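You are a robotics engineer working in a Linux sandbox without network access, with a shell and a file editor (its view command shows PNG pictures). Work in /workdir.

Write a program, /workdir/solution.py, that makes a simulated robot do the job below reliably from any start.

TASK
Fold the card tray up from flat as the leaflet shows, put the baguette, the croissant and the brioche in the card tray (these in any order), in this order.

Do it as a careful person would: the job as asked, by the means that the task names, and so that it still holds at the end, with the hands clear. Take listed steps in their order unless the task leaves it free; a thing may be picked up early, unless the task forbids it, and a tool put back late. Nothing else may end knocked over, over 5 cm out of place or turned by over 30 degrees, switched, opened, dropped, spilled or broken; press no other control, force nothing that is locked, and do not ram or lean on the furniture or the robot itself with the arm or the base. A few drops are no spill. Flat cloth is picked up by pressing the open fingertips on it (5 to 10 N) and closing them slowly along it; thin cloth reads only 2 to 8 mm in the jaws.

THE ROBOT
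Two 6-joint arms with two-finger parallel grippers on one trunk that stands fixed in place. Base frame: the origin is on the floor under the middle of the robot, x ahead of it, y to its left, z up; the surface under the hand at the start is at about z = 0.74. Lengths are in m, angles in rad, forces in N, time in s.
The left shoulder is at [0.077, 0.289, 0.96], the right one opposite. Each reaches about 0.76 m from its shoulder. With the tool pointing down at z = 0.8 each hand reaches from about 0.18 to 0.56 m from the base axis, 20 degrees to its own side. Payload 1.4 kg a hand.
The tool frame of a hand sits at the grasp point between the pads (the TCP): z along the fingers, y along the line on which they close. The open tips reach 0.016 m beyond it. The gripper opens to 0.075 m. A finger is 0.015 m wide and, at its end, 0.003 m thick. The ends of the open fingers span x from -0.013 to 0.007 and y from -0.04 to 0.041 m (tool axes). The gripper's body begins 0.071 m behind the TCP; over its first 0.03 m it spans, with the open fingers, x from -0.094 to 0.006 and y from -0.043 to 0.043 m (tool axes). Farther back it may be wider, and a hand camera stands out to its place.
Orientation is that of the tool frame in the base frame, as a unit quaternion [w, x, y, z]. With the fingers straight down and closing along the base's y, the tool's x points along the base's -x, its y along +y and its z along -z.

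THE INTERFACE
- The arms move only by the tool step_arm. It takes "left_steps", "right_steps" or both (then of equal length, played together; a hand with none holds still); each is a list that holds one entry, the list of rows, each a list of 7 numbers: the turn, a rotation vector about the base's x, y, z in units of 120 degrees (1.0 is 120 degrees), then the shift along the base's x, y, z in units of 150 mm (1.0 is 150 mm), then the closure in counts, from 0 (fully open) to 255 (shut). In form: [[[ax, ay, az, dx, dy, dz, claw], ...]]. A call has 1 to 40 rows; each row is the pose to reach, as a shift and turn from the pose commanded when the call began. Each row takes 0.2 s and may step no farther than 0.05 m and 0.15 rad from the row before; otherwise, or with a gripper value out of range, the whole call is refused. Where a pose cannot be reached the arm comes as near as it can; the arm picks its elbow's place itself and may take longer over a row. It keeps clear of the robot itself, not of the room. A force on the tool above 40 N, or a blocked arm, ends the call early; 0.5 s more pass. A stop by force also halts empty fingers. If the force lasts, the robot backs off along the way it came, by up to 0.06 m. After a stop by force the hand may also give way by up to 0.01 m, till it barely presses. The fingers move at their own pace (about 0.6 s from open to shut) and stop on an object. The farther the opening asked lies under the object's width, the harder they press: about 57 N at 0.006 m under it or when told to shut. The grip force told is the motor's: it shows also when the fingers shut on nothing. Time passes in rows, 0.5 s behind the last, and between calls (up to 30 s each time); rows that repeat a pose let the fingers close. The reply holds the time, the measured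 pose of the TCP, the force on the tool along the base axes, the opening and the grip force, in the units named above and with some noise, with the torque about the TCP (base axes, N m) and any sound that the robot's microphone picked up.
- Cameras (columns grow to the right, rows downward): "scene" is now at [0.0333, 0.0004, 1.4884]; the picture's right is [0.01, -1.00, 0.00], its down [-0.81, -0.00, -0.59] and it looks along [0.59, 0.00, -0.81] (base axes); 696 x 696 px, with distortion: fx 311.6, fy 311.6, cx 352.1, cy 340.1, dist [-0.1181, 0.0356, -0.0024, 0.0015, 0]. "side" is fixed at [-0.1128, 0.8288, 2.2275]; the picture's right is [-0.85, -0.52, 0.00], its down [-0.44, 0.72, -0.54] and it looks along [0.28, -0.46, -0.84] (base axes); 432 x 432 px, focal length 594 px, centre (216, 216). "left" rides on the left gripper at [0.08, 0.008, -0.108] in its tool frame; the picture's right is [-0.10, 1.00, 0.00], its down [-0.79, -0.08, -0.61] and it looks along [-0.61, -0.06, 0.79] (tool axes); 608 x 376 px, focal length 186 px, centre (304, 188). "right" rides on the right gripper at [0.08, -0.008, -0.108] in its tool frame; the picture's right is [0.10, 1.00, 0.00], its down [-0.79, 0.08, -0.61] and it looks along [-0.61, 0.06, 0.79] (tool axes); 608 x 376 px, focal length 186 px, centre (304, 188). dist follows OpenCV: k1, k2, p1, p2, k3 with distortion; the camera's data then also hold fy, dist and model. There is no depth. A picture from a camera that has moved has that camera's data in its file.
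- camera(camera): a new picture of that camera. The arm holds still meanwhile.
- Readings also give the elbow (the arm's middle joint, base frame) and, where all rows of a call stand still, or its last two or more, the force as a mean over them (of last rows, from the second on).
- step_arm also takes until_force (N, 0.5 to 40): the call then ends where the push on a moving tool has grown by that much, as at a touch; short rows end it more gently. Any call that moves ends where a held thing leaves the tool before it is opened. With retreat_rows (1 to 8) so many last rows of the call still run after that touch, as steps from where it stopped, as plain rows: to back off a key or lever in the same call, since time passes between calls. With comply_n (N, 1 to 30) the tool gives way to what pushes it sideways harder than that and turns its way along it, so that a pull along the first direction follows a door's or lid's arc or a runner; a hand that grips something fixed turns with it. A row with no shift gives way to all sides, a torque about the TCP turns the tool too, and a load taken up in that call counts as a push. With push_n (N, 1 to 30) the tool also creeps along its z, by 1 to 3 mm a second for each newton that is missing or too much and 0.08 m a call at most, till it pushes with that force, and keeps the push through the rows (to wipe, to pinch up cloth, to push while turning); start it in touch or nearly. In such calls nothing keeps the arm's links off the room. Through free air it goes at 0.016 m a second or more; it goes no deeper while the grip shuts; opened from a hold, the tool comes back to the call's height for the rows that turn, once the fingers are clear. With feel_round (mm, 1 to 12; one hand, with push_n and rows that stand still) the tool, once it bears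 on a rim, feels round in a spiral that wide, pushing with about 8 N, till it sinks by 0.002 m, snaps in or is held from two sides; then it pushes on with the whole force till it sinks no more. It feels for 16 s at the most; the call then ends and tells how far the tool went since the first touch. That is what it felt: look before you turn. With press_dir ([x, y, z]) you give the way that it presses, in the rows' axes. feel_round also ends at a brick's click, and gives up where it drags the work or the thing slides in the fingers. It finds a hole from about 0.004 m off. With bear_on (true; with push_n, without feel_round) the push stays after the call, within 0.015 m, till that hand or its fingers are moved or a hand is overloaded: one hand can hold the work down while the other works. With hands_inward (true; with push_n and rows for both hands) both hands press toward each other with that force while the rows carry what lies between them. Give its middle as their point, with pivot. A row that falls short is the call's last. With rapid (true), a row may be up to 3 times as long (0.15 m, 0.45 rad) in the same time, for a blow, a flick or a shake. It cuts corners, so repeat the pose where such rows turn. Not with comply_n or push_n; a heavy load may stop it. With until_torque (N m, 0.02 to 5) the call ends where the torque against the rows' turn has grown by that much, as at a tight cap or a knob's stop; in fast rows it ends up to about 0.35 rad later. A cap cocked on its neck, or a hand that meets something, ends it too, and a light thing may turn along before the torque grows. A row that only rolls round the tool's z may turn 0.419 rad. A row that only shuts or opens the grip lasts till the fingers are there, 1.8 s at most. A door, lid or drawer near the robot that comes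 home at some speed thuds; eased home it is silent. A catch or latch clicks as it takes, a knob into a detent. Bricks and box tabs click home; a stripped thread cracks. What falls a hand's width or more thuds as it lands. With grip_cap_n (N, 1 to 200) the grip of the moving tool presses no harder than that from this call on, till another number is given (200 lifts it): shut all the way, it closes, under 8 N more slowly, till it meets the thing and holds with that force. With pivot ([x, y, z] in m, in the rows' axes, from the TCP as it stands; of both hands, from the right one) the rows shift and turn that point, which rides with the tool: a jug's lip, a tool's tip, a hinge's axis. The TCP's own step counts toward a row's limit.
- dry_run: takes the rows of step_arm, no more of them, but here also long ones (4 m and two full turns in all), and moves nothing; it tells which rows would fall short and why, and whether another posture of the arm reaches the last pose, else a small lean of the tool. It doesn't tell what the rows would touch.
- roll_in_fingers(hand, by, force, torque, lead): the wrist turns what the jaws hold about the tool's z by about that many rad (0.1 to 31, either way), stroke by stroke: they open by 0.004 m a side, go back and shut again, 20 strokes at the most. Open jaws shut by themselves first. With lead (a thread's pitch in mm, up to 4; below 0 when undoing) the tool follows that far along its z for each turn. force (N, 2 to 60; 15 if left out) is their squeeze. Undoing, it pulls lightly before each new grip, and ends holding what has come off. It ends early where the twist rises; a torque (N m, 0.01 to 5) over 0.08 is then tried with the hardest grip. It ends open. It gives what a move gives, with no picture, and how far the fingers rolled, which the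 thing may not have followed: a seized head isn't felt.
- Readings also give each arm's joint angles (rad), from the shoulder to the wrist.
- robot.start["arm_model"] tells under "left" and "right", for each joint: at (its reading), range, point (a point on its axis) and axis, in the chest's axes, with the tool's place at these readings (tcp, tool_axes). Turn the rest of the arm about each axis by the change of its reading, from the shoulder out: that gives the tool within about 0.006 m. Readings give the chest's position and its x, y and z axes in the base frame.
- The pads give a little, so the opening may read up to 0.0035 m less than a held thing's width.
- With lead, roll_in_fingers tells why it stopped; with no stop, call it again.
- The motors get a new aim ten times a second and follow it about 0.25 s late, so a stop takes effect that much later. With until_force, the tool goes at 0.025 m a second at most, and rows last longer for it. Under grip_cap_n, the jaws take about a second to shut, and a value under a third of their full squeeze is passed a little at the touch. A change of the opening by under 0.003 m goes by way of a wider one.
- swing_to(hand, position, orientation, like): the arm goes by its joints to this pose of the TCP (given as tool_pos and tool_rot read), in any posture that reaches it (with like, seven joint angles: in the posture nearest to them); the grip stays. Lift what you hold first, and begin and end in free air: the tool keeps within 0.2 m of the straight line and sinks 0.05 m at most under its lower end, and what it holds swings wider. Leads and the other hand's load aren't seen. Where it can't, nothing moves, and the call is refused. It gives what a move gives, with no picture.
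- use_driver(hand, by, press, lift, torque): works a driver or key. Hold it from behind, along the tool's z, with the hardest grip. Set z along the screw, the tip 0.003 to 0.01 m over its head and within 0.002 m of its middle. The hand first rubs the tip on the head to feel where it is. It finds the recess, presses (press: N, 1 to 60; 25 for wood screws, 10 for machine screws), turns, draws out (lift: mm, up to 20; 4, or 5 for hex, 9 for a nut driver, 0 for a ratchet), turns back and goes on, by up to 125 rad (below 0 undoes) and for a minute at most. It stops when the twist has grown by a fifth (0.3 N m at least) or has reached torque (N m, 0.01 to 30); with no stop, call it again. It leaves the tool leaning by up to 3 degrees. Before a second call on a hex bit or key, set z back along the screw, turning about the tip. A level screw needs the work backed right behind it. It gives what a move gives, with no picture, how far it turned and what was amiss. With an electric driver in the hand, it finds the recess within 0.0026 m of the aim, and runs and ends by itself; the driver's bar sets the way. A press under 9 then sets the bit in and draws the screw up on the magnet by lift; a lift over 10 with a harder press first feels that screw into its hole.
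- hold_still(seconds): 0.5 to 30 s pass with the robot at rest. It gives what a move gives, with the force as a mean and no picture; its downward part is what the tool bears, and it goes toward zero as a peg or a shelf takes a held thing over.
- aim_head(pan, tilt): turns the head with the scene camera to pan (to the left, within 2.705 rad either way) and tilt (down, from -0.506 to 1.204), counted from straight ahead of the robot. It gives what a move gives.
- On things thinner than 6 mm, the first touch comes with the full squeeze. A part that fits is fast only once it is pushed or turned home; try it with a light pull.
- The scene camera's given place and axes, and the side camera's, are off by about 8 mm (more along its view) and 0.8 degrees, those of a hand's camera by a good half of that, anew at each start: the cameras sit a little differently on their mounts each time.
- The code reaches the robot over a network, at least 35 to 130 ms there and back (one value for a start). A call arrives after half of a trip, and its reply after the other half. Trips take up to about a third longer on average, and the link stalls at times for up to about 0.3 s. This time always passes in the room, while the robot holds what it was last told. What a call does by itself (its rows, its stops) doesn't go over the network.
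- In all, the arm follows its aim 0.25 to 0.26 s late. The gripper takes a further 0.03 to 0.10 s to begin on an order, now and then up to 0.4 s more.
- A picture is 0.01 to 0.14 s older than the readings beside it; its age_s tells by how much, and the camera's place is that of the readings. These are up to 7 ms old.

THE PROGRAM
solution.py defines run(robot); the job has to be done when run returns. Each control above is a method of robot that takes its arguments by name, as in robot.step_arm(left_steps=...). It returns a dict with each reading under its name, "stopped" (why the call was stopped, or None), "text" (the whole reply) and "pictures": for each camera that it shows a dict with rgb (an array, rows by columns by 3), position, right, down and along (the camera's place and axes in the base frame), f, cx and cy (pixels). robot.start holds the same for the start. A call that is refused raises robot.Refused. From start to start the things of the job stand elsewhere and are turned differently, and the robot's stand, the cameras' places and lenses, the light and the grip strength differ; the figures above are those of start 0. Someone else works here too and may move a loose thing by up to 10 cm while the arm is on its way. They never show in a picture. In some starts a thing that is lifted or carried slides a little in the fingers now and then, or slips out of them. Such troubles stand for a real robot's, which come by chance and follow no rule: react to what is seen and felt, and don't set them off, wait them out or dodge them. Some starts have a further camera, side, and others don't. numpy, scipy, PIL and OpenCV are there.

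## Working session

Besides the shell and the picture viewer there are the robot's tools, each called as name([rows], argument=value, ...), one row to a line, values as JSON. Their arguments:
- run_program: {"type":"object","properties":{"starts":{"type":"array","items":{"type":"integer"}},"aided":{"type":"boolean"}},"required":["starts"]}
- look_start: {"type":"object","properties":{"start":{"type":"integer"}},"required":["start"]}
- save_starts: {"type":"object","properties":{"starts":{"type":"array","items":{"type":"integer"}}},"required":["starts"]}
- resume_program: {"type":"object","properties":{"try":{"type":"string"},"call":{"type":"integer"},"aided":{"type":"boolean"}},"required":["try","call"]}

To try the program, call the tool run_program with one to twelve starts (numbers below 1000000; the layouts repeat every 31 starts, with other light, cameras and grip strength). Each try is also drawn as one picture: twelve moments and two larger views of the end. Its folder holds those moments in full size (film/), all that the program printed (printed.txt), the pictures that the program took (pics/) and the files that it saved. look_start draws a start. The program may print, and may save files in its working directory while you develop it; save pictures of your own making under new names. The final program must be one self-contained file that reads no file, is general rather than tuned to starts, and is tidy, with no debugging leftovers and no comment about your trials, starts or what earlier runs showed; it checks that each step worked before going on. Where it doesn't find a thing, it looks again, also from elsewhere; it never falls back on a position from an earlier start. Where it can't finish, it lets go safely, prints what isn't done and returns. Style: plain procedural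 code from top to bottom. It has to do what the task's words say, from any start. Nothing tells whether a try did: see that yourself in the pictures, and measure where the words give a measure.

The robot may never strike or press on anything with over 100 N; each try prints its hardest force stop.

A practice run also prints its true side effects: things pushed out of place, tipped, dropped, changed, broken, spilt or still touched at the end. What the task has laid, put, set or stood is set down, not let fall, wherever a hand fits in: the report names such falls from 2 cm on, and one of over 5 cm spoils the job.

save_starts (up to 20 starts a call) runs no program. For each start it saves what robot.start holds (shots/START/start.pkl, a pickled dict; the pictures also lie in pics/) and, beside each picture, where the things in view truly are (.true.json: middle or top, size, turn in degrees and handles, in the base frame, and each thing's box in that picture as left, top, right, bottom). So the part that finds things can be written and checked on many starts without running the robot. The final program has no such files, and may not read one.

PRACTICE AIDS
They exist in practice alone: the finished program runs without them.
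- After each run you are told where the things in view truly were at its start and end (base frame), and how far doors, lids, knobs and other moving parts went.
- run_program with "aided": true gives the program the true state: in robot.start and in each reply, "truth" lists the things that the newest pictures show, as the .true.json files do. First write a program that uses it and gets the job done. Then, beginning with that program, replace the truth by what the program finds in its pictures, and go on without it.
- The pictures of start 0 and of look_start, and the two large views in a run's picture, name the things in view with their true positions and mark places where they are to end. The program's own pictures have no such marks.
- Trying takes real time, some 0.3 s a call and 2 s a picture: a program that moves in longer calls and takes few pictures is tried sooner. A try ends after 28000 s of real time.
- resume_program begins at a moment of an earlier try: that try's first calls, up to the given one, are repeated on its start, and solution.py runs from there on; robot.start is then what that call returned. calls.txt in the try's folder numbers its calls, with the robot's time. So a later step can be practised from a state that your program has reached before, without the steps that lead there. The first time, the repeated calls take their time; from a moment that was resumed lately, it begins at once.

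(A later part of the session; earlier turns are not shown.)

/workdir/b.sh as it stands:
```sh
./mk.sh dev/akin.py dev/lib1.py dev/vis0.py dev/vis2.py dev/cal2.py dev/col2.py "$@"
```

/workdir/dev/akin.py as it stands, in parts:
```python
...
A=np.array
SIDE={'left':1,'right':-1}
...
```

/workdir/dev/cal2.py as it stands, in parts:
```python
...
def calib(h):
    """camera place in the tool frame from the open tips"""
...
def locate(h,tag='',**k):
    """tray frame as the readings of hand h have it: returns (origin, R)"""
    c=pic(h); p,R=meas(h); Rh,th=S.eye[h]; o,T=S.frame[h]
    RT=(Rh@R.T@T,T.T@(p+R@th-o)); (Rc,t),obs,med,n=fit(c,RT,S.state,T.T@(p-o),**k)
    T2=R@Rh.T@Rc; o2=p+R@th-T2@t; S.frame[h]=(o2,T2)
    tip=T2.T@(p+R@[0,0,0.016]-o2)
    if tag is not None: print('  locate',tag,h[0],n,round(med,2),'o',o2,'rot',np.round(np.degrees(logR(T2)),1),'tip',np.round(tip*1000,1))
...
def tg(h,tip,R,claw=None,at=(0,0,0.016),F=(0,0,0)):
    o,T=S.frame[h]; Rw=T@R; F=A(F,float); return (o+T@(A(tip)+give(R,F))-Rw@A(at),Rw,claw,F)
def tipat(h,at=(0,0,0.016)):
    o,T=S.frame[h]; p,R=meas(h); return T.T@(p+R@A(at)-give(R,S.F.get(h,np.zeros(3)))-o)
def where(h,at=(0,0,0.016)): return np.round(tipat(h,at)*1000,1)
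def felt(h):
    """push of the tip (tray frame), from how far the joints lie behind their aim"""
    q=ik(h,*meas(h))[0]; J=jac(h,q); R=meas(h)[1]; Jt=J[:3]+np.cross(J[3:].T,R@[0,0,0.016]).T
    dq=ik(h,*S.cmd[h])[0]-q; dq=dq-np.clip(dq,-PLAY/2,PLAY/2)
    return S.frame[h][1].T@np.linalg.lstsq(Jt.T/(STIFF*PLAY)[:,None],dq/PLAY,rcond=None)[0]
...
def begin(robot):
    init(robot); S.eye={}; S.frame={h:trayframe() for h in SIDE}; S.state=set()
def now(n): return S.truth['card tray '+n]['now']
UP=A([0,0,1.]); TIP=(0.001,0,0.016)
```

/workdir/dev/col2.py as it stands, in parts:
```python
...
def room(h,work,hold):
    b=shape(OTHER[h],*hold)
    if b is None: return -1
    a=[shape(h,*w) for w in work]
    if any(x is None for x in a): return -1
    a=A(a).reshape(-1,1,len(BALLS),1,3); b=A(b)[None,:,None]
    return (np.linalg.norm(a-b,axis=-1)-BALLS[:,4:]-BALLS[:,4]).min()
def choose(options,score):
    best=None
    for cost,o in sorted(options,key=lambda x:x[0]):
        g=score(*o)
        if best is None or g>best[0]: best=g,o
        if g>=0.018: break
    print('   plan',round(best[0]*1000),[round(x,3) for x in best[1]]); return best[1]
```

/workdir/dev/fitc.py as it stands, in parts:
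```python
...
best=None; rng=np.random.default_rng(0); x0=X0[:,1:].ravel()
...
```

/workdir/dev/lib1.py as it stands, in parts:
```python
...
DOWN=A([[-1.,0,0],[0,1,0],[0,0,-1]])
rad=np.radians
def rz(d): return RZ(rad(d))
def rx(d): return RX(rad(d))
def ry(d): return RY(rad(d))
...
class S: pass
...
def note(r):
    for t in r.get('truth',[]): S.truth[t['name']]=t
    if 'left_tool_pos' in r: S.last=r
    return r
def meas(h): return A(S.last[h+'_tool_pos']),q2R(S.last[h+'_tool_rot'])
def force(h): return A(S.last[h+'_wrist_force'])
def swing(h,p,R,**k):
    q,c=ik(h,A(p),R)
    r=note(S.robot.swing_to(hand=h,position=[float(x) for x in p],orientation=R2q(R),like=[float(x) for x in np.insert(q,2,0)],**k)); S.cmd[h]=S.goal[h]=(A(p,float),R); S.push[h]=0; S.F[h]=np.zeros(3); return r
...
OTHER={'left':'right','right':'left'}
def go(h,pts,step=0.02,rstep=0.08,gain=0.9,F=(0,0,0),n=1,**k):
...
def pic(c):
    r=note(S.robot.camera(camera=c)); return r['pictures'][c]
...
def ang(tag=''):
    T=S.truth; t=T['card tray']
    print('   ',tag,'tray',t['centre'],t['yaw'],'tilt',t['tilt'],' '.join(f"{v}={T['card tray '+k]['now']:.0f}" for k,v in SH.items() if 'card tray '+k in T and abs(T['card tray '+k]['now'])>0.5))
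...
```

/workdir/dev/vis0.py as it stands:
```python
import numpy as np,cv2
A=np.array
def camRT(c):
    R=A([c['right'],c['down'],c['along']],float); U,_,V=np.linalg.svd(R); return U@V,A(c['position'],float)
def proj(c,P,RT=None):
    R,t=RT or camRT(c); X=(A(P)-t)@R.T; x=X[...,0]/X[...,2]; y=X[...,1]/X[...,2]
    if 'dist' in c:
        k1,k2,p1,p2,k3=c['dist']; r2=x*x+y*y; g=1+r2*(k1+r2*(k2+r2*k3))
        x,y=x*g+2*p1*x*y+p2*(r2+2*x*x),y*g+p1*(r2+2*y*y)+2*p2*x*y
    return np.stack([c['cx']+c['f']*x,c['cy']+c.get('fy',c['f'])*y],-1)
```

View /workdir/v/a.png

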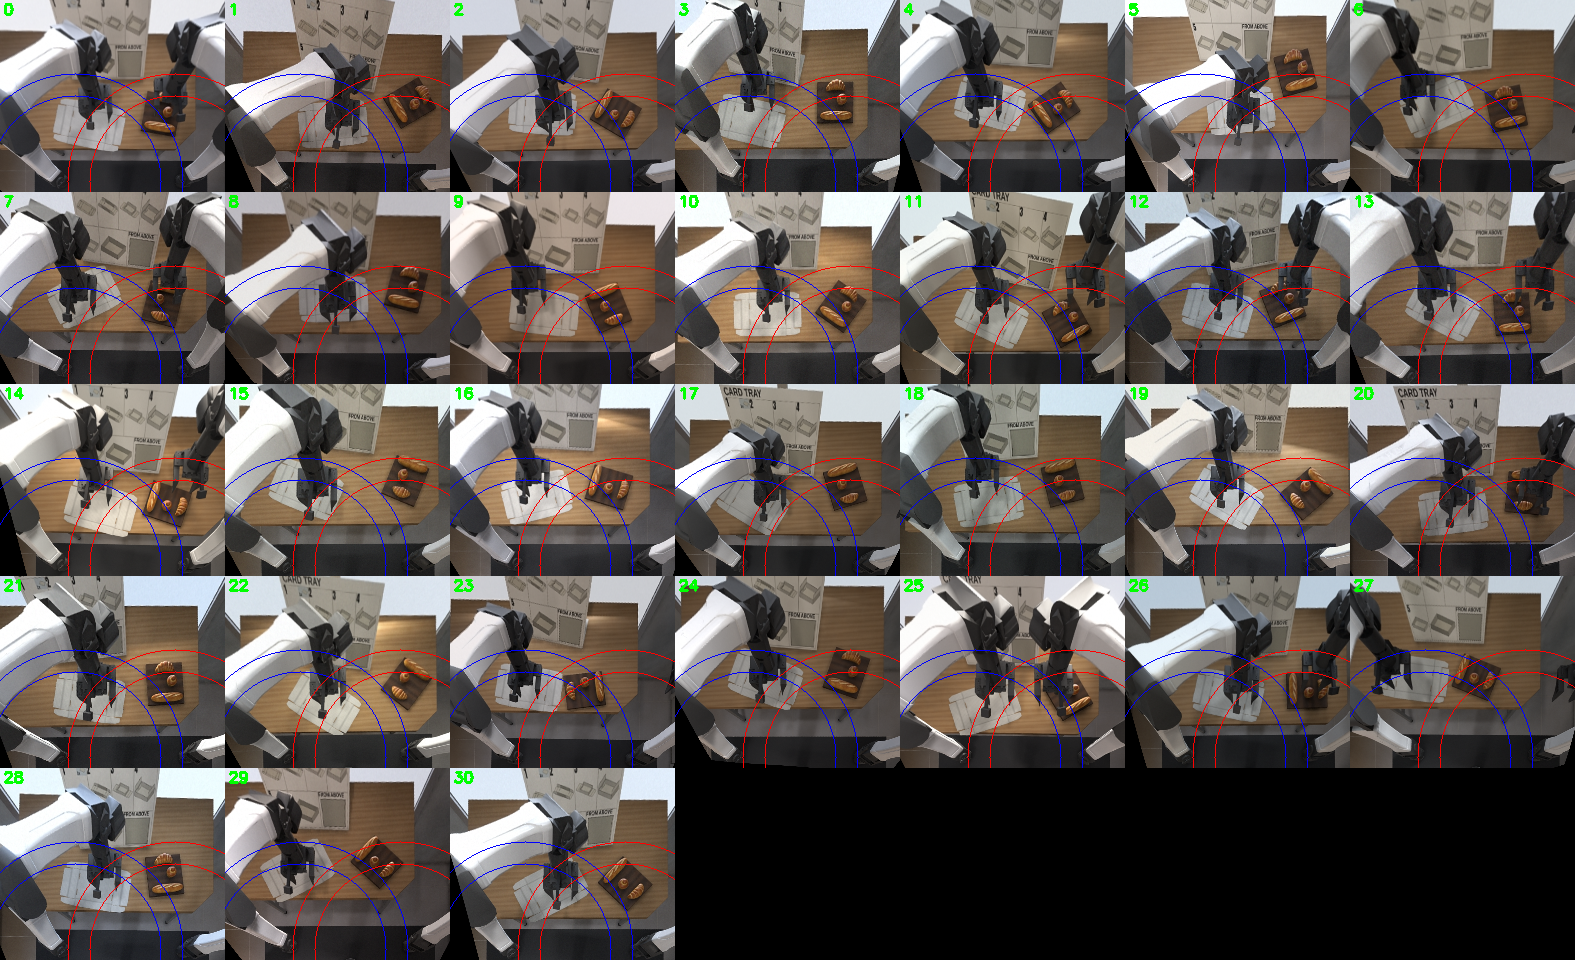

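```bash
cd /workdir; cat > dev/sur.py <<'E'
TABLE=0.74
PX,X0,Y0,NX,NY=0.0025,1.0,0.8,360,600
def cell(p): return (A([X0,Y0])-A(p)[...,:2])/PX
def spot(ij): return A([X0,Y0])-A(ij)*PX
def topview(c,z=TABLE):
    """the picture laid on the level z: rows run toward the robot, columns to its right"""
    xy=spot(np.moveaxis(np.mgrid[:NX,:NY],0,-1)); uv=proj(c,np.dstack([xy,np.full((NX,NY),z)])).astype(np.float32)
    return cv2.remap(c['rgb'],uv[...,0],uv[...,1],cv2.INTER_LINEAR).astype(np.float32)
QUARTER=A([(0.1327,0),(0.1327,0.108),(0.1271,0.168),(0.114,0.1933),(0.084,0.1933),(0.084,0.2026),(0,0.2026)])
BLANK=np.vstack([QUARTER,QUARTER[::-1]*[-1,1],-QUARTER,QUARTER[::-1]*[1,-1]])
BOARD=A([(1,1),(-1,1),(-1,-1),(1,-1)])*[0.12,0.105]
def turned(poly,yaw): return poly@rz(yaw)[:2,:2].T
def stencil(poly,size):
    m=np.zeros((size,size),np.uint8); cv2.fillPoly(m,[np.int32((size//2-poly[:,::-1]/PX)*16)],1,shift=4); return m
def search(value,poly,yaws,rim,depth):
    """place and turn at which value is highest just inside the outline against just outside it"""
    size=2*int(np.linalg.norm(poly,axis=1).max()/PX+rim+2)+1; best=(-9,)
    for yaw in yaws:
        m=stencil(turned(poly,yaw),size); out=cv2.dilate(m,disk(rim))-m; band=m-cv2.erode(m,disk(depth))
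        s=cv2.filter2D(value,-1,band/band.sum()-out/out.sum(),borderType=cv2.BORDER_REPLICATE)
        ij=np.unravel_index(s.argmax(),s.shape)
        if s[ij]>best[0]: best=float(s[ij]),spot(ij),yaw
    return best
def disk(r): return cv2.getStructuringElement(cv2.MORPH_ELLIPSE,(2*r+1,2*r+1))
def find_blank(top):
    card=np.clip(np.log((top[...,2]+8)/(np.median(top[100:280,150:450,2])+8)),0,0.7)
    s,p,yaw=search(card,BLANK,range(-90,90,6),5,6)
    return search(card,BLANK,np.arange(yaw-5,yaw+5.1),3,3)
def woodness(top,white):
    t=top/white; return (t[...,0]-t[...,2])/(t[...,0]+t[...,2]+0.05)
def find_edge(wood):
    """x of the table's front edge"""
    w=np.clip(wood,0,0.3)[:,170:470]; step=(w[:-6]-w[6:]); rows=np.sort(step,1)[:,120:280].mean(1); rows[:220]=0
    return spot([rows.argmax()+3,0])[0],rows.max()
def find_board(top,white):
    red=np.log(top[...,0]+5); wood=woodness(top,white)>0.3; level=np.median(red[wood])
    dark=np.clip(level-red,0.1,0.6)*(woodness(top,white)>0.03); bright=np.clip(level-red,0.1,0.6)
    s,p,yaw=search(np.float32(dark+bright)/2,BOARD,range(0,180,5),5,5)
    return search(np.float32(dark+bright)/2,BOARD,np.arange(yaw-4,yaw+4.1),3,3)
def card_white(top,p,yaw):
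    ij=cell(p+turned(np.random.default_rng(0).uniform(-1,1,(2000,2))*[0.11,0.19],yaw)).astype(int); v=top[np.clip(ij[:,0],0,NX-1),np.clip(ij[:,1],0,NY-1)]
    return np.median(v[v.sum(1)>=np.percentile(v.sum(1),60)],0)
E
cat > dev/t3.py <<'E'
import json,glob,pickle,sys
for f in ('akin','lib1','vis0','sur'): exec(open(f'dev/{f}.py').read())
ims=[];res={}
for s in range(31):
    T={}
    for f in glob.glob(f'shots/{s}/pics/*.true.json'):
        for t in json.load(open(f))['things']: T[t['name']]=t
    c=pickle.load(open(f'shots/{s}/start.pkl','rb'))['pictures']['scene']; top=topview(c)
    sc,p,yaw=find_blank(top); w=card_white(top,p,yaw); e,es=find_edge(woodness(top,w)); bs,bp,by=find_board(topview(c,0.752),w)
    t=T['card tray']; b=T.get('wooden bread board'); res[s]=(p,yaw,e,bp,by)
    print(s,'%.2f'%sc,np.round((p-t['centre'][:2])*1000),round(yaw-((t['yaw']+180)%180-90)),'edge %.3f %.2f'%(e,es),'board %.2f'%bs,bp,by,b and (np.round((bp-b['centre'][:2])*1000),round((by-b['yaw']+90)%180-90)))
    im=np.uint8(top[...,::-1]).copy()
    for poly in (p+turned(BLANK,yaw),bp+turned(BOARD,by),A([(e,.7),(e,-.6)])): cv2.polylines(im,[np.int32(cell(poly)[:,::-1])],True,(0,255,0),2)
    ims.append(cv2.resize(im[60:],None,fx=.42,fy=.42,interpolation=cv2.INTER_AREA))
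pickle.dump(res,open('dev/lay.pkl','wb'))
while len(ims)%6: ims.append(ims[0]*0)
cv2.imwrite('v/a.png',np.vstack([np.hstack(ims[i:i+6]) for i in range(0,len(ims),6)]))
E
time python3 dev/t3.py
```

```text
0 0.36 [ 5. 24.] 0 edge 0.250 0.27 board 0.18 [ 0.46   -0.2125] 169.0 (array([-5., 21.]), -1)
1 0.29 [-3.  5.] -1 edge 0.237 0.28 board 0.31 [ 0.525 -0.35 ] 121.0 None
2 0.26 [ 1. -5.] 1 edge 0.250 0.27 board 0.28 [ 0.4625 -0.2375] 61.0 (array([-1.,  0.]), 2)
3 0.34 [ 9. -3.] 1 edge 0.257 0.28 board 0.28 [ 0.5275 -0.205 ] 0.0 None
4 0.36 [ 8. -1.] 0 edge 0.305 0.29 board 0.31 [ 0.495 -0.17 ] 124.0 None
5 0.25 [ 10. -13.] 0 edge 0.353 0.28 board 0.32 [ 0.705  -0.2675] 14.0 None
6 0.30 [ 17. -10.] -2 edge 0.257 0.29 board 0.30 [ 0.4925 -0.1825] 12.0 None
7 0.40 [15.  4.] -1 edge 0.310 0.28 board 0.18 [ 0.4725 -0.22  ] 166.0 (array([4., 4.]), -1)
8 0.26 [5. 2.] 1 edge 0.297 0.27 board 0.24 [ 0.56   -0.3275] 166.0 None
9 0.35 [ 6. 13.] 0 edge 0.250 0.30 board 0.24 [ 0.45   -0.1925] 23.0 None
10 0.37 [-1.  7.] 0 edge 0.247 0.28 board 0.26 [ 0.4575 -0.24  ] 145.0 None
11 0.39 [-7. -8.] 0 edge 0.190 0.29 board 0.23 [ 0.3675 -0.245 ] 28.0 (array([-10.,  -8.]), 0)
12 0.39 [15.  0.] 0 edge 0.260 0.28 board 0.17 [ 0.4675 -0.21  ] 111.0 (array([ -1., -16.]), -90)
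13 0.31 [-11.  14.] 2 edge 0.237 0.26 board 0.28 [ 0.4125 -0.2175] 4.0 (array([-8., 10.]), 1)
14 0.33 [8. 4.] 0 edge 0.252 0.21 board 0.28 [ 0.4275 -0.2475] 72.0 (array([-6., -4.]), -1)
15 0.30 [ 9. 19.] 0 edge 0.302 0.28 board 0.25 [ 0.56   -0.3225] 157.0 (array([ 4., 18.]), 0)
16 0.37 [ 4. -2.] 1 edge 0.300 0.28 board 0.30 [ 0.5225 -0.1975] 73.0 None
17 0.21 [-2. -6.] 0 edge 0.242 0.28 board 0.25 [ 0.53   -0.2625] 17.0 (array([-18.,   6.]), 0)
18 0.39 [14. -7.] -1 edge 0.255 0.29 board 0.31 [ 0.545 -0.22 ] 14.0 None
19 0.40 [5. 8.] 0 edge 0.297 0.26 board 0.25 [ 0.485 -0.33 ] 131.0 None
20 0.38 [ 1. 10.] 0 edge 0.198 0.30 board 0.13 [ 0.475  -0.3025] 84.0 (array([-19.,  -2.]), -89)
21 0.26 [ 4. 11.] 1 edge 0.250 0.29 board 0.24 [ 0.4925 -0.2325] 4.0 (array([1., 9.]), 1)
22 0.34 [11. 17.] 1 edge 0.213 0.25 board 0.21 [ 0.495  -0.3325] 143.0 None
23 0.24 [-12.   1.] -1 edge 0.325 0.27 board 0.15 [ 0.4625 -0.0475] 98.0 (array([-26.,  13.]), 0)
24 0.25 [13.  9.] 0 edge 0.353 0.28 board 0.28 [ 0.5575 -0.27  ] 162.0 (array([7., 3.]), 1)
25 0.37 [5. 1.] -1 edge 0.200 0.28 board 0.15 [ 0.4325 -0.25  ] 29.0 (array([-9.,  4.]), -2)
26 0.34 [ 8. 14.] 1 edge 0.255 0.28 board 0.18 [ 0.4575 -0.335 ] 91.0 (array([ 7., 12.]), 0)
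27 0.28 [11. -6.] -2 edge 0.355 0.29 board 0.25 [ 0.5375 -0.0025] 68.0 None
28 0.37 [-7.  9.] 0 edge 0.285 0.27 board 0.29 [ 0.4975 -0.23  ] 8.0 None
29 0.41 [17.  7.] 1 edge 0.360 0.29 board 0.26 [ 0.5775 -0.155 ] 47.0 None
30 0.29 [1. 5.] -1 edge 0.245 0.29 board 0.24 [ 0.4525 -0.2925] 46.0 None
real	0m31.388s
user	0m30.946s
sys	0m0.595s
```

View /workdir/v/a.png

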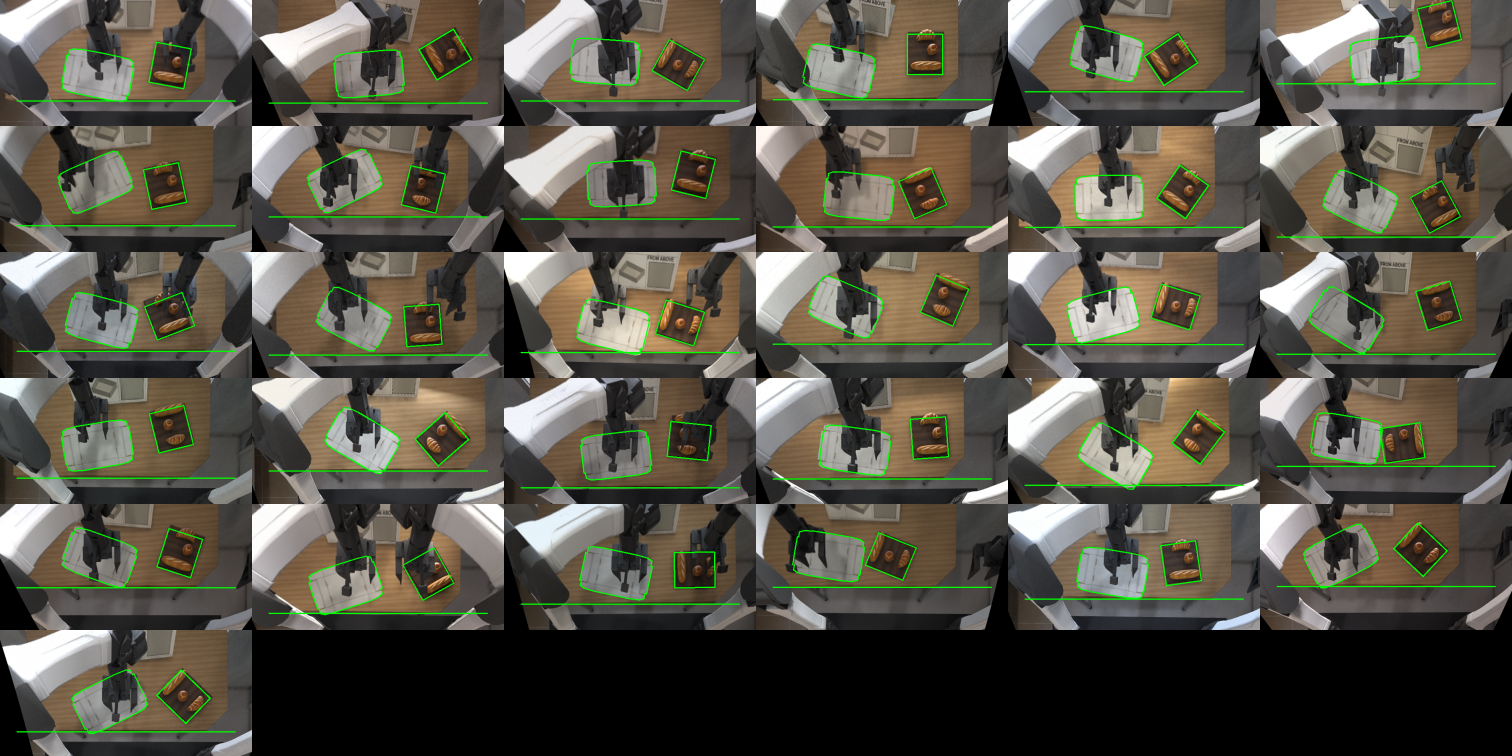

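```bash
cd /workdir; cat > dev/m5.py <<'E'
from itertools import product
def polar(a): return A([np.cos(rad(a)),np.sin(rad(a))])
def bearing(d,z): return (np.degrees(np.arctan2(z,d))+60)%360-60
def side(h,lean=0,pitch=0): s=SIDE[h]; return ry(-pitch)@rx(-s*lean)@rz(-90*s)@DOWN
def flat(h,lean=0,pitch=0): return ry(-pitch)@rx(-SIDE[h]*lean)@DOWN
def hold(h,hp,R,F):
    hp=A(hp,float); go(h,[tg(h,hp+[-0.02,SIDE[h]*0.04,0.11],R,255)],step=0.04,rstep=0.13); go(h,[tg(h,hp+[-0.005,SIDE[h]*0.005,0.055],R,255)]); locate(h)
    go(h,[tg(h,hp+[0,0,0.008],R,255)]); go(h,[tg(h,hp+[0,0,0.001],R,255,F=(0,0,F[2]))],n=5)
    go(h,[(meas(h)[0],S.goal[h][1],None,F)],n=2,gain=0); print('hold',where(h),force(h))
    S.held=h
def unhold():
    h=S.held; p,R=meas(h)[0],S.goal[h][1]; S.goal[h]=p,R
    go(h,[(p,R,None,(0,0,-5))],n=3); go(h,[(p+[0,0,0.01],R)],n=6); go(h,[(p+[-0.01,SIDE[h]*0.02,0.11],R)])
def aside(h):
    p,R=S.goal[h]; o=S.frame[h][0]; go(h,[([p[0],p[1],max(p[2],0.87)],R),([min(o[0],0.36),min(o[1]-0.2,-0.05) if h=='right' else o[1]+0.2,0.88],R)],step=0.04)
def touch(h,P,d,at):
    go(h,[P(d,0.006),P(d,-0.001,0,-4)],n=3)
    o,T=S.frame[h]; z=tipat(h,at)[2]; S.frame[h]=(o+T@UP*(z+0.001),T); print('   down',where(h,at),round(z*1000,1))
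H,L=0.0885,0.0442
NAME={1:'back wall',-1:'front wall'}
def shift(goal,yaw):
    h='left'
    for k in range(4):
        o,T=S.frame[h]; turn=yaw-np.degrees(np.arctan2(T[1,0],T[0,0])); way=np.r_[goal-o[:2],0]; print('shift',way,turn); ang()
        if np.linalg.norm(way)<0.006 and abs(turn)<2.5: break
        g=A([np.clip(0.43-o[0],-0.06,0.02),0,0]); R=side(h)
        go(h,[tg(h,g+[0,0,0.02],R,0)]); go(h,[tg(h,g+[0,0,0.001],R,0,F=(0,0,-8))],n=4)
        rows=[]; start=tipat(h)*[1,1,0]; move=way+rz(turn)@T@start-T@start; drag=4.5*move/max(np.linalg.norm(move),0.004)
        for t in np.linspace(0,1,3+int(np.linalg.norm(way)/0.008+abs(turn)/3)):
            S.frame[h]=(o+t*way,rz(t*turn)@T); rows.append(tg(h,start+[0,0,0.001],R,0,F=S.frame[h][1].T@drag-8*UP))
        go(h,rows); go(h,[tg(h,start+[0,0,0.001],R,0,F=-3*UP),tg(h,start+[0,0,0.01],R,0)],n=2); go(h,[tg(h,g+[0,0.02,0.09],R,0)]); locate(h,ranges=(24,16,12,8,4,2.5),sr=0.05,st=0.012)
    S.frame['right']=S.frame['left']
def wall(sv):
    h='left'; n=A([sv,0,0.]); at=(0.001,sv*-0.0025,0.016)
    grip=lambda u,du,pitch:([-0.04 if sv>0 else 0.01,u-du,0],flat('right',40 if sv>0 else 33,pitch))
    def score(lean,u,*o): return room(h,[([sv*(H+d),u,z],side(h,lean),(sv*fx,0,fz)) for d,z,fx,fz in((.05,.05,0,0),(.04,.01,-11,4),(0,.033,-7,0),(-.023,.023,-5,-5),(-.025,0.01,0,-10))],grip(u,*o)+((sv*5,0,-19),))
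    lean,u,*o=choose([(du*10+abs(u-du/2)*4+p/40+abs(l-20)/100,(l,u,du,p)) for l,u,du,p in product((10,20,25),(.06,.04,.02,0),(.06,.08,.1),(0,10,20))],score); R=side(h,lean)
    def P(d,z,fn=0,fz=0): return tg(h,n*(H+d)+[0,u,z],R,255,at,n*fn+UP*fz)
    def dz(): p=tipat(h,at); return sv*p[0]-H,p[2]
    def st(tag): F=felt(h); print('  ',tag,np.round(A(dz())*1000,1),A([sv*F[0],F[2]]).round(1),now(NAME[sv]))
    def edge(a,fn,fz,e): return P(L*np.cos(rad(a)),L*np.sin(rad(a))-e,fn,fz)
    def face(a,ft,fr,r): p=r*polar(a)+0.001*polar(a-90); f=ft*polar(a+90)-fr*polar(a); return P(*p,*f)
    aside(h); hold('right',*grip(u,*o),(sv*5,0,-19))
    go(h,[tg(h,n*0.14+[0,u+0.08,0.1],R,255),P(L+0.01,0.05)],step=0.04,rstep=0.13); locate(h)
    if sv>0: touch(h,P,L+0.012,at)
    e=0.001 if sv>0 else 0.009; rise=((1,-7.5,0),(3,-9,2),(7,-10.5,3.5),(13,-11.5,4.5),(20,-11.5,4.5),(27,-11.5,4.5))
    def engage():
        go(h,[P(L+0.016,0.007-e)],n=3); go(h,[P(L+0.010,0.003-e),P(L+0.005,0.001-e,-1,-.5),P(L,0.001-e,-4,-1),P(L,0.001-e,-6.5,-1)]); st('push')
        return L-0.007<dz()[0]<L+0.006
    def lift():
        go(h,[edge(*x,e) for x in rise]); extra=0; a=0
        for k in range(8):
            st('up'); d,z=dz(); b=bearing(d,z+e)
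            if np.hypot(d,z+e)<L-0.01 or (b>100 and a<35): return False
            if b>55: return True
            extra+=1.0*(b<a+5); a=b; fh=np.interp(a,[25,35,55],[11.5,10.5,8])
            go(h,[edge(x,-fh,extra+max((0.33/L-fh*np.sin(rad(x)))/np.cos(rad(x)),-1),e) for x in (a+6,a+12)])
    if sv>0 and engage(): go(h,[edge(*x,e) for x in rise+((30,-11.5,4.5),(20,-8,2),(10,-3,0))]+[P(L+0.012,0.008)]); st('ratchet')
    for k in range(4):
        if engage() and lift(): break
        go(h,[P(dz()[0],0.06),P(L+0.016,0.06)]); st('failed')
    else: raise Stop
    d,z=dz(); a=bearing(d,z+e)
    go(h,[edge(*x,e) for x in((a-10,-4,0),(a*.6,-1.5,0))]+[P(L+0.008,0.012)]); st('back')
    S.state.add(('wall',sv))
    go(h,[P(0.04,0.012,-1,0),P(0.032,0.018,-3.5,1.5),P(0.022,0.025,-5,1.5),P(0.011,0.030,-5.5,1),P(0,0.031,-5.5,0)]); f=5; a=60
    for k in range(14):
        st(f'f={f:.1f}'); d,z=dz(); b=bearing(d,z)-2 if d<-0.006 else np.degrees(np.arccos(min(d/L,1)))
        if b>148 or f>12: break
        f+=np.interp(b-a,[3,12,25],[1.5,0,-1]); a=b
        go(h,[face(x,f,0.5,min(np.hypot(d,z),0.032)) for x in (a+5,a+10)])
    note(S.robot.hold_still(seconds=25)); st('held')
    go(h,[face(b,f,0,0.028) for b,f in((135,3),(115,1.5),(90,0))]+[P(0.018,0.03),P(0.018,0.08)]); st('done')
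    unhold(); ang()
def holder(g,du,lean,pitch): return [0.0,SIDE[g]*du,0],flat(g,lean,pitch)
HOLDS=list(product((0.0,0.03,0.06),(30,40,50),(0,15,30)))
def ears(h):
    s=SIDE[h]; g=OTHER[h]; r=0.052
    def place(sv,a,z=0.022): return A([sv*(H+0.003),s*0.1084,z])+r*A([-sv*np.sin(rad(a)),s*np.cos(rad(a)),0])
    def score(l,p,*o): return room(h,[(place(sv,a,z),flat(h,l,p)) for sv in(1,-1) for a,z in((-50,.08),(90,.08),(150,.022))],holder(g,*o)+((0,0,-10),))
    l,p,*o=choose([(l/30+p/40+o[0]*10+o[1]/100+o[2]/60,(l,p)+o) for l,p,o in product((0,10,20,30),(0,10,20),HOLDS)],score); R=flat(h,l,p)
    aside(h); hold(g,*holder(g,*o),(0,0,-10))
    go(h,[tg(h,[0,s*0.17,0.09],R,255)],step=0.04,rstep=0.13); locate(h)
    for sv in (1,-1):
        name=f"{h} {'back' if sv>0 else 'front'} ear"
        go(h,[tg(h,place(sv,-50,0.075),R),tg(h,place(sv,-50),R)])
        go(h,[tg(h,place(sv,a),R,F=np.interp(a,[-20,0,90],[0,1,.5])*A([-sv*np.cos(rad(a)),-s*np.sin(rad(a)),0])) for a in range(-35,161,15)]); print('  ',name,where(h),now(name),now(NAME[sv]))
        go(h,[tg(h,place(sv,a),R) for a in range(140,60,-20)]+[tg(h,place(sv,60,0.075),R)]); print('  ',name,now(name),now(NAME[sv]))
    unhold(); ang()
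def run(robot):
    try: main(robot)
    except Stop: pass
def main(robot):
    begin(robot)
    swing('right',[0.3,-0.25,0.92],DOWN)
    h='left'; swing(h,*tg(h,[-0.0,0.0,0.06],DOWN)[:2]); calib(h); locate(h)
    go(h,[tg(h,[0,0.02,0.09],side(h),0)],rstep=0.13); locate(h); shift(A([0.37,0.12]),0); aside(h)
    h='right'; swing(h,*tg(h,[-0.0,-0.02,0.06],flat(h,15))[:2]); calib(h); locate(h)
    wall(1); wall(-1); ears('left'); ears('right'); aside('left'); aside('right'); pic('scene'); ang(); print(S.eye)
E
./b.sh dev/m5.py
```

```text
(no output)
```

run_program(starts=[1], aided=true)

```text
start 1: the program ran to its end; ended at 67 s after 59 calls; force stops 1, the hardest at 40 N; side effects: card tray is still touched; picture: runs/038_start1/film.png
truly, at the start (base frame, m): card tray middle [0.413, 0.098, 0.741], turned -84.0 degrees; baguette middle [0.496, -0.276, 0.77], turned -59.0 degrees; card tray inside top [0.417, 0.098, 0.742], turned -84.0 degrees; croissant middle [0.587, -0.426, 0.771], turned -59.0 degrees; brioche middle [0.515, -0.365, 0.78], turned -59.0 degrees; card tray front wall middle [0.303, 0.086, 0.741], turned to 0.0 degrees (shut 90.0, open 0.0); card tray right front ear middle [0.32, -0.061, 0.741], turned to 0.0 degrees (shut 90.0, open 0.0); card tray right outer wall middle [0.427, -0.035, 0.741], turned to 0.0 degrees (shut 90.0, open 0.0); card tray right wall top middle [0.43, -0.059, 0.741], turned to 0.0 degrees (shut 90.0, open 0.0); card tray right inner wall middle [0.432, -0.083, 0.741], turned to 0.0 degrees (shut 90.0, open 0.0); card tray left front ear middle [0.289, 0.233, 0.741], turned to 0.0 degrees (shut 90.0, open 0.0); card tray left outer wall middle [0.4, 0.23, 0.741], turned to 0.0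 degrees (shut 90.0, open 0.0); card tray left wall top middle [0.397, 0.254, 0.741], turned to 0.0 degrees (shut 90.0, open 0.0); card tray back wall middle [0.523, 0.109, 0.741], turned to 0.0 degrees (shut 90.0, open 0.0); card tray right back ear middle [0.537, -0.038, 0.741], turned to 0.0 degrees (shut 90.0, open 0.0); card tray left inner wall middle [0.394, 0.278, 0.741], turned to 0.0 degrees (shut 90.0, open 0.0)
truly, at the end (base frame, m): card tray middle [0.369, 0.115, 0.741], turned -87.0 degrees; baguette middle [0.496, -0.276, 0.77], turned -59.0 degrees; card tray inside top [0.373, 0.115, 0.742], turned -87.0 degrees; croissant middle [0.587, -0.426, 0.771], turned -59.0 degrees; brioche middle [0.515, -0.365, 0.78], turned -59.0 degrees; card tray back wall middle [0.48, 0.12, 0.742], turned to 2.9 degrees (shut 90.0, open 0.0); card tray front wall middle [0.259, 0.11, 0.741], turned to 0.1 degrees (shut 90.0, open 0.0); card tray left back ear middle [0.472, 0.268, 0.742], turned to 0.0 degrees (shut 90.0, open 0.0); card tray right outer wall middle [0.375, -0.018, 0.741], turned to 0.1 degrees (shut 90.0, open 0.0); card tray right front ear middle [0.267, -0.038, 0.741], turned to 0.1 degrees (shut 90.0, open 0.0); card tray right wall top middle [0.376, -0.042, 0.741], turned to -0.0 degrees (shut 90.0, open 0.0); card tray right inner wall middle [0.377, -0.066, 0.741], turned to -0.0 degrees (shut 90.0, open 0.0); card tray left outer wall middle [0.364, 0.248, 0.741], turned to 0.0 degrees (shut 90.0, open 0.0); card tray left wall top middle [0.363, 0.272, 0.741], turned to -0.0 degrees (shut 90.0, open 0.0); card tray right back ear middle [0.485, -0.028, 0.742], turned to 0.1 degrees (shut 90.0, open 0.0); card tray left front ear middle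 [0.254, 0.258, 0.741], turned to 0.1 degrees (shut 90.0, open 0.0)
truly, parts that move: card tray front wall turns from 90 (shut) to 0 (open) degrees: 0 at the start, 0 to 0.1 on the way, 0.1 at the end; card tray right front ear turns from 90 (shut) to 0 (open) degrees: 0 at the start, 0 to 0.1 on the way, 0.1 at the end; card tray right outer wall turns from 90 (shut) to 0 (open) degrees: 0 at the start, 0 to 0.1 on the way, 0.1 at the end; card tray right wall top turns from 90 (shut) to 0 (open) degrees: 0 at the start, 0 to 0 on the way, -0 at the end; card tray right inner wall turns from 90 (shut) to 0 (open) degrees: 0 at the start, 0 to 0 on the way, -0 at the end; card tray left front ear turns from 90 (shut) to 0 (open) degrees: 0 at the start, 0 to 0.1 on the way, 0.1 at the end; card tray left outer wall turns from 90 (shut) to 0 (open) degrees: 0 at the start, 0 to 0 on the way, 0 at the end; card tray left wall top turns from 90 (shut) to 0 (open) degrees: 0 at the start, 0 to 0 on the way, -0 at the end
calib left [-0.0013  0.0009  0.0016]
  locate  l 157 0.07 o [0.4125 0.0991 0.741 ] rot [0.3 1.  8.2] tip [-3.4  1.1 53.8]
  locate  l 157 0.1 o [0.4111 0.1005 0.7423] rot [0.7 1.  7.9] tip [-0.2 20.8 83.9]
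shift [-0.0411  0.0195  0.    ] -7.900738549265716
     tray [0.413, 0.098, 0.741] -84.0 tilt 0 
  locate  l 117 0.14 o [0.3811 0.1193 0.742 ] rot [0.7 0.8 4.6] tip [12.1 18.6 88.9]
shift [-0.0111  0.0007  0.    ] -4.606885653757656
     tray [0.381, 0.115, 0.741] -87.0 tilt 0 
  locate  l 116 0.16 o [0.3688 0.1189 0.7419] rot [0.6 0.9 4.6] tip [23.6 19.  89.3]
shift [0.0012 0.0011 0.    ] -4.6313139610400516
     tray [0.37, 0.115, 0.741] -88.0 tilt 0 
  locate  l 116 0.12 o [0.3691 0.1193 0.7418] rot [0.8 0.9 4.6] tip [23.1 18.4 88.7]
shift [0.0009 0.0007 0.    ] -4.6346398618487274
     tray [0.369, 0.115, 0.741] -88.0 tilt 0 
  locate  l 118 0.13 o [0.3691 0.119  0.7419] rot [0.6 0.9 4.6] tip [23.7 18.8 87.8]
calib right [-0.0011  0.0021  0.0012]
  locate  r 106 0.1 o [0.3704 0.1119 0.7418] rot [-2.5  0.9  1.1] tip [ -0.6 -14.6  63.8]
   plan 31 [20, 0.04, 0.06, 0]
  locate  r 90 0.1 o [0.3696 0.1114 0.7333] rot [-2.7  2.4  0.6] tip [-47.5 -27.   59.8]
hold [-43.1 -21.4   2.3] [ 0.2 -0.1 16.7]
  locate  l 67 0.09 o [0.3677 0.1119 0.7444] rot [0.3 2.1 4.3] tip [146.7  48.7  53.3]
   down [143.9  43.5  -1. ] 1.2
   push [47.3 -1.3] [-6.   0.1] 0.0
   ratchet [54.2 13.4] [ 0.3 -1.6] 3.0
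  STOP stopped in row 3 (left hand): the force on the tool passed its limit at 40 N (the readings are from after the stop); the commanded pose is now the measured one
```

```bash
cd /workdir; tail -n 4 runs/038_start1/calls.txt | cut -c1-900; ls runs/038_start1 runs/038_start1/film
```

```text
56 61.3 s step_arm
57 64.1 s step_arm
58 65.3 s step_arm
59 66.5 s step_arm
runs/038_start1:
calls.txt
film
film.png
pics
printed.txt
solution.py

runs/038_start1/film:
00_0s.png
01_6s.png
02_12s.png
03_18s.png
04_24s.png
05_30s.png
06_42s.png
07_48s.png
08_54s.png
09_60s.png
10_65s.png
11_67s.png
```

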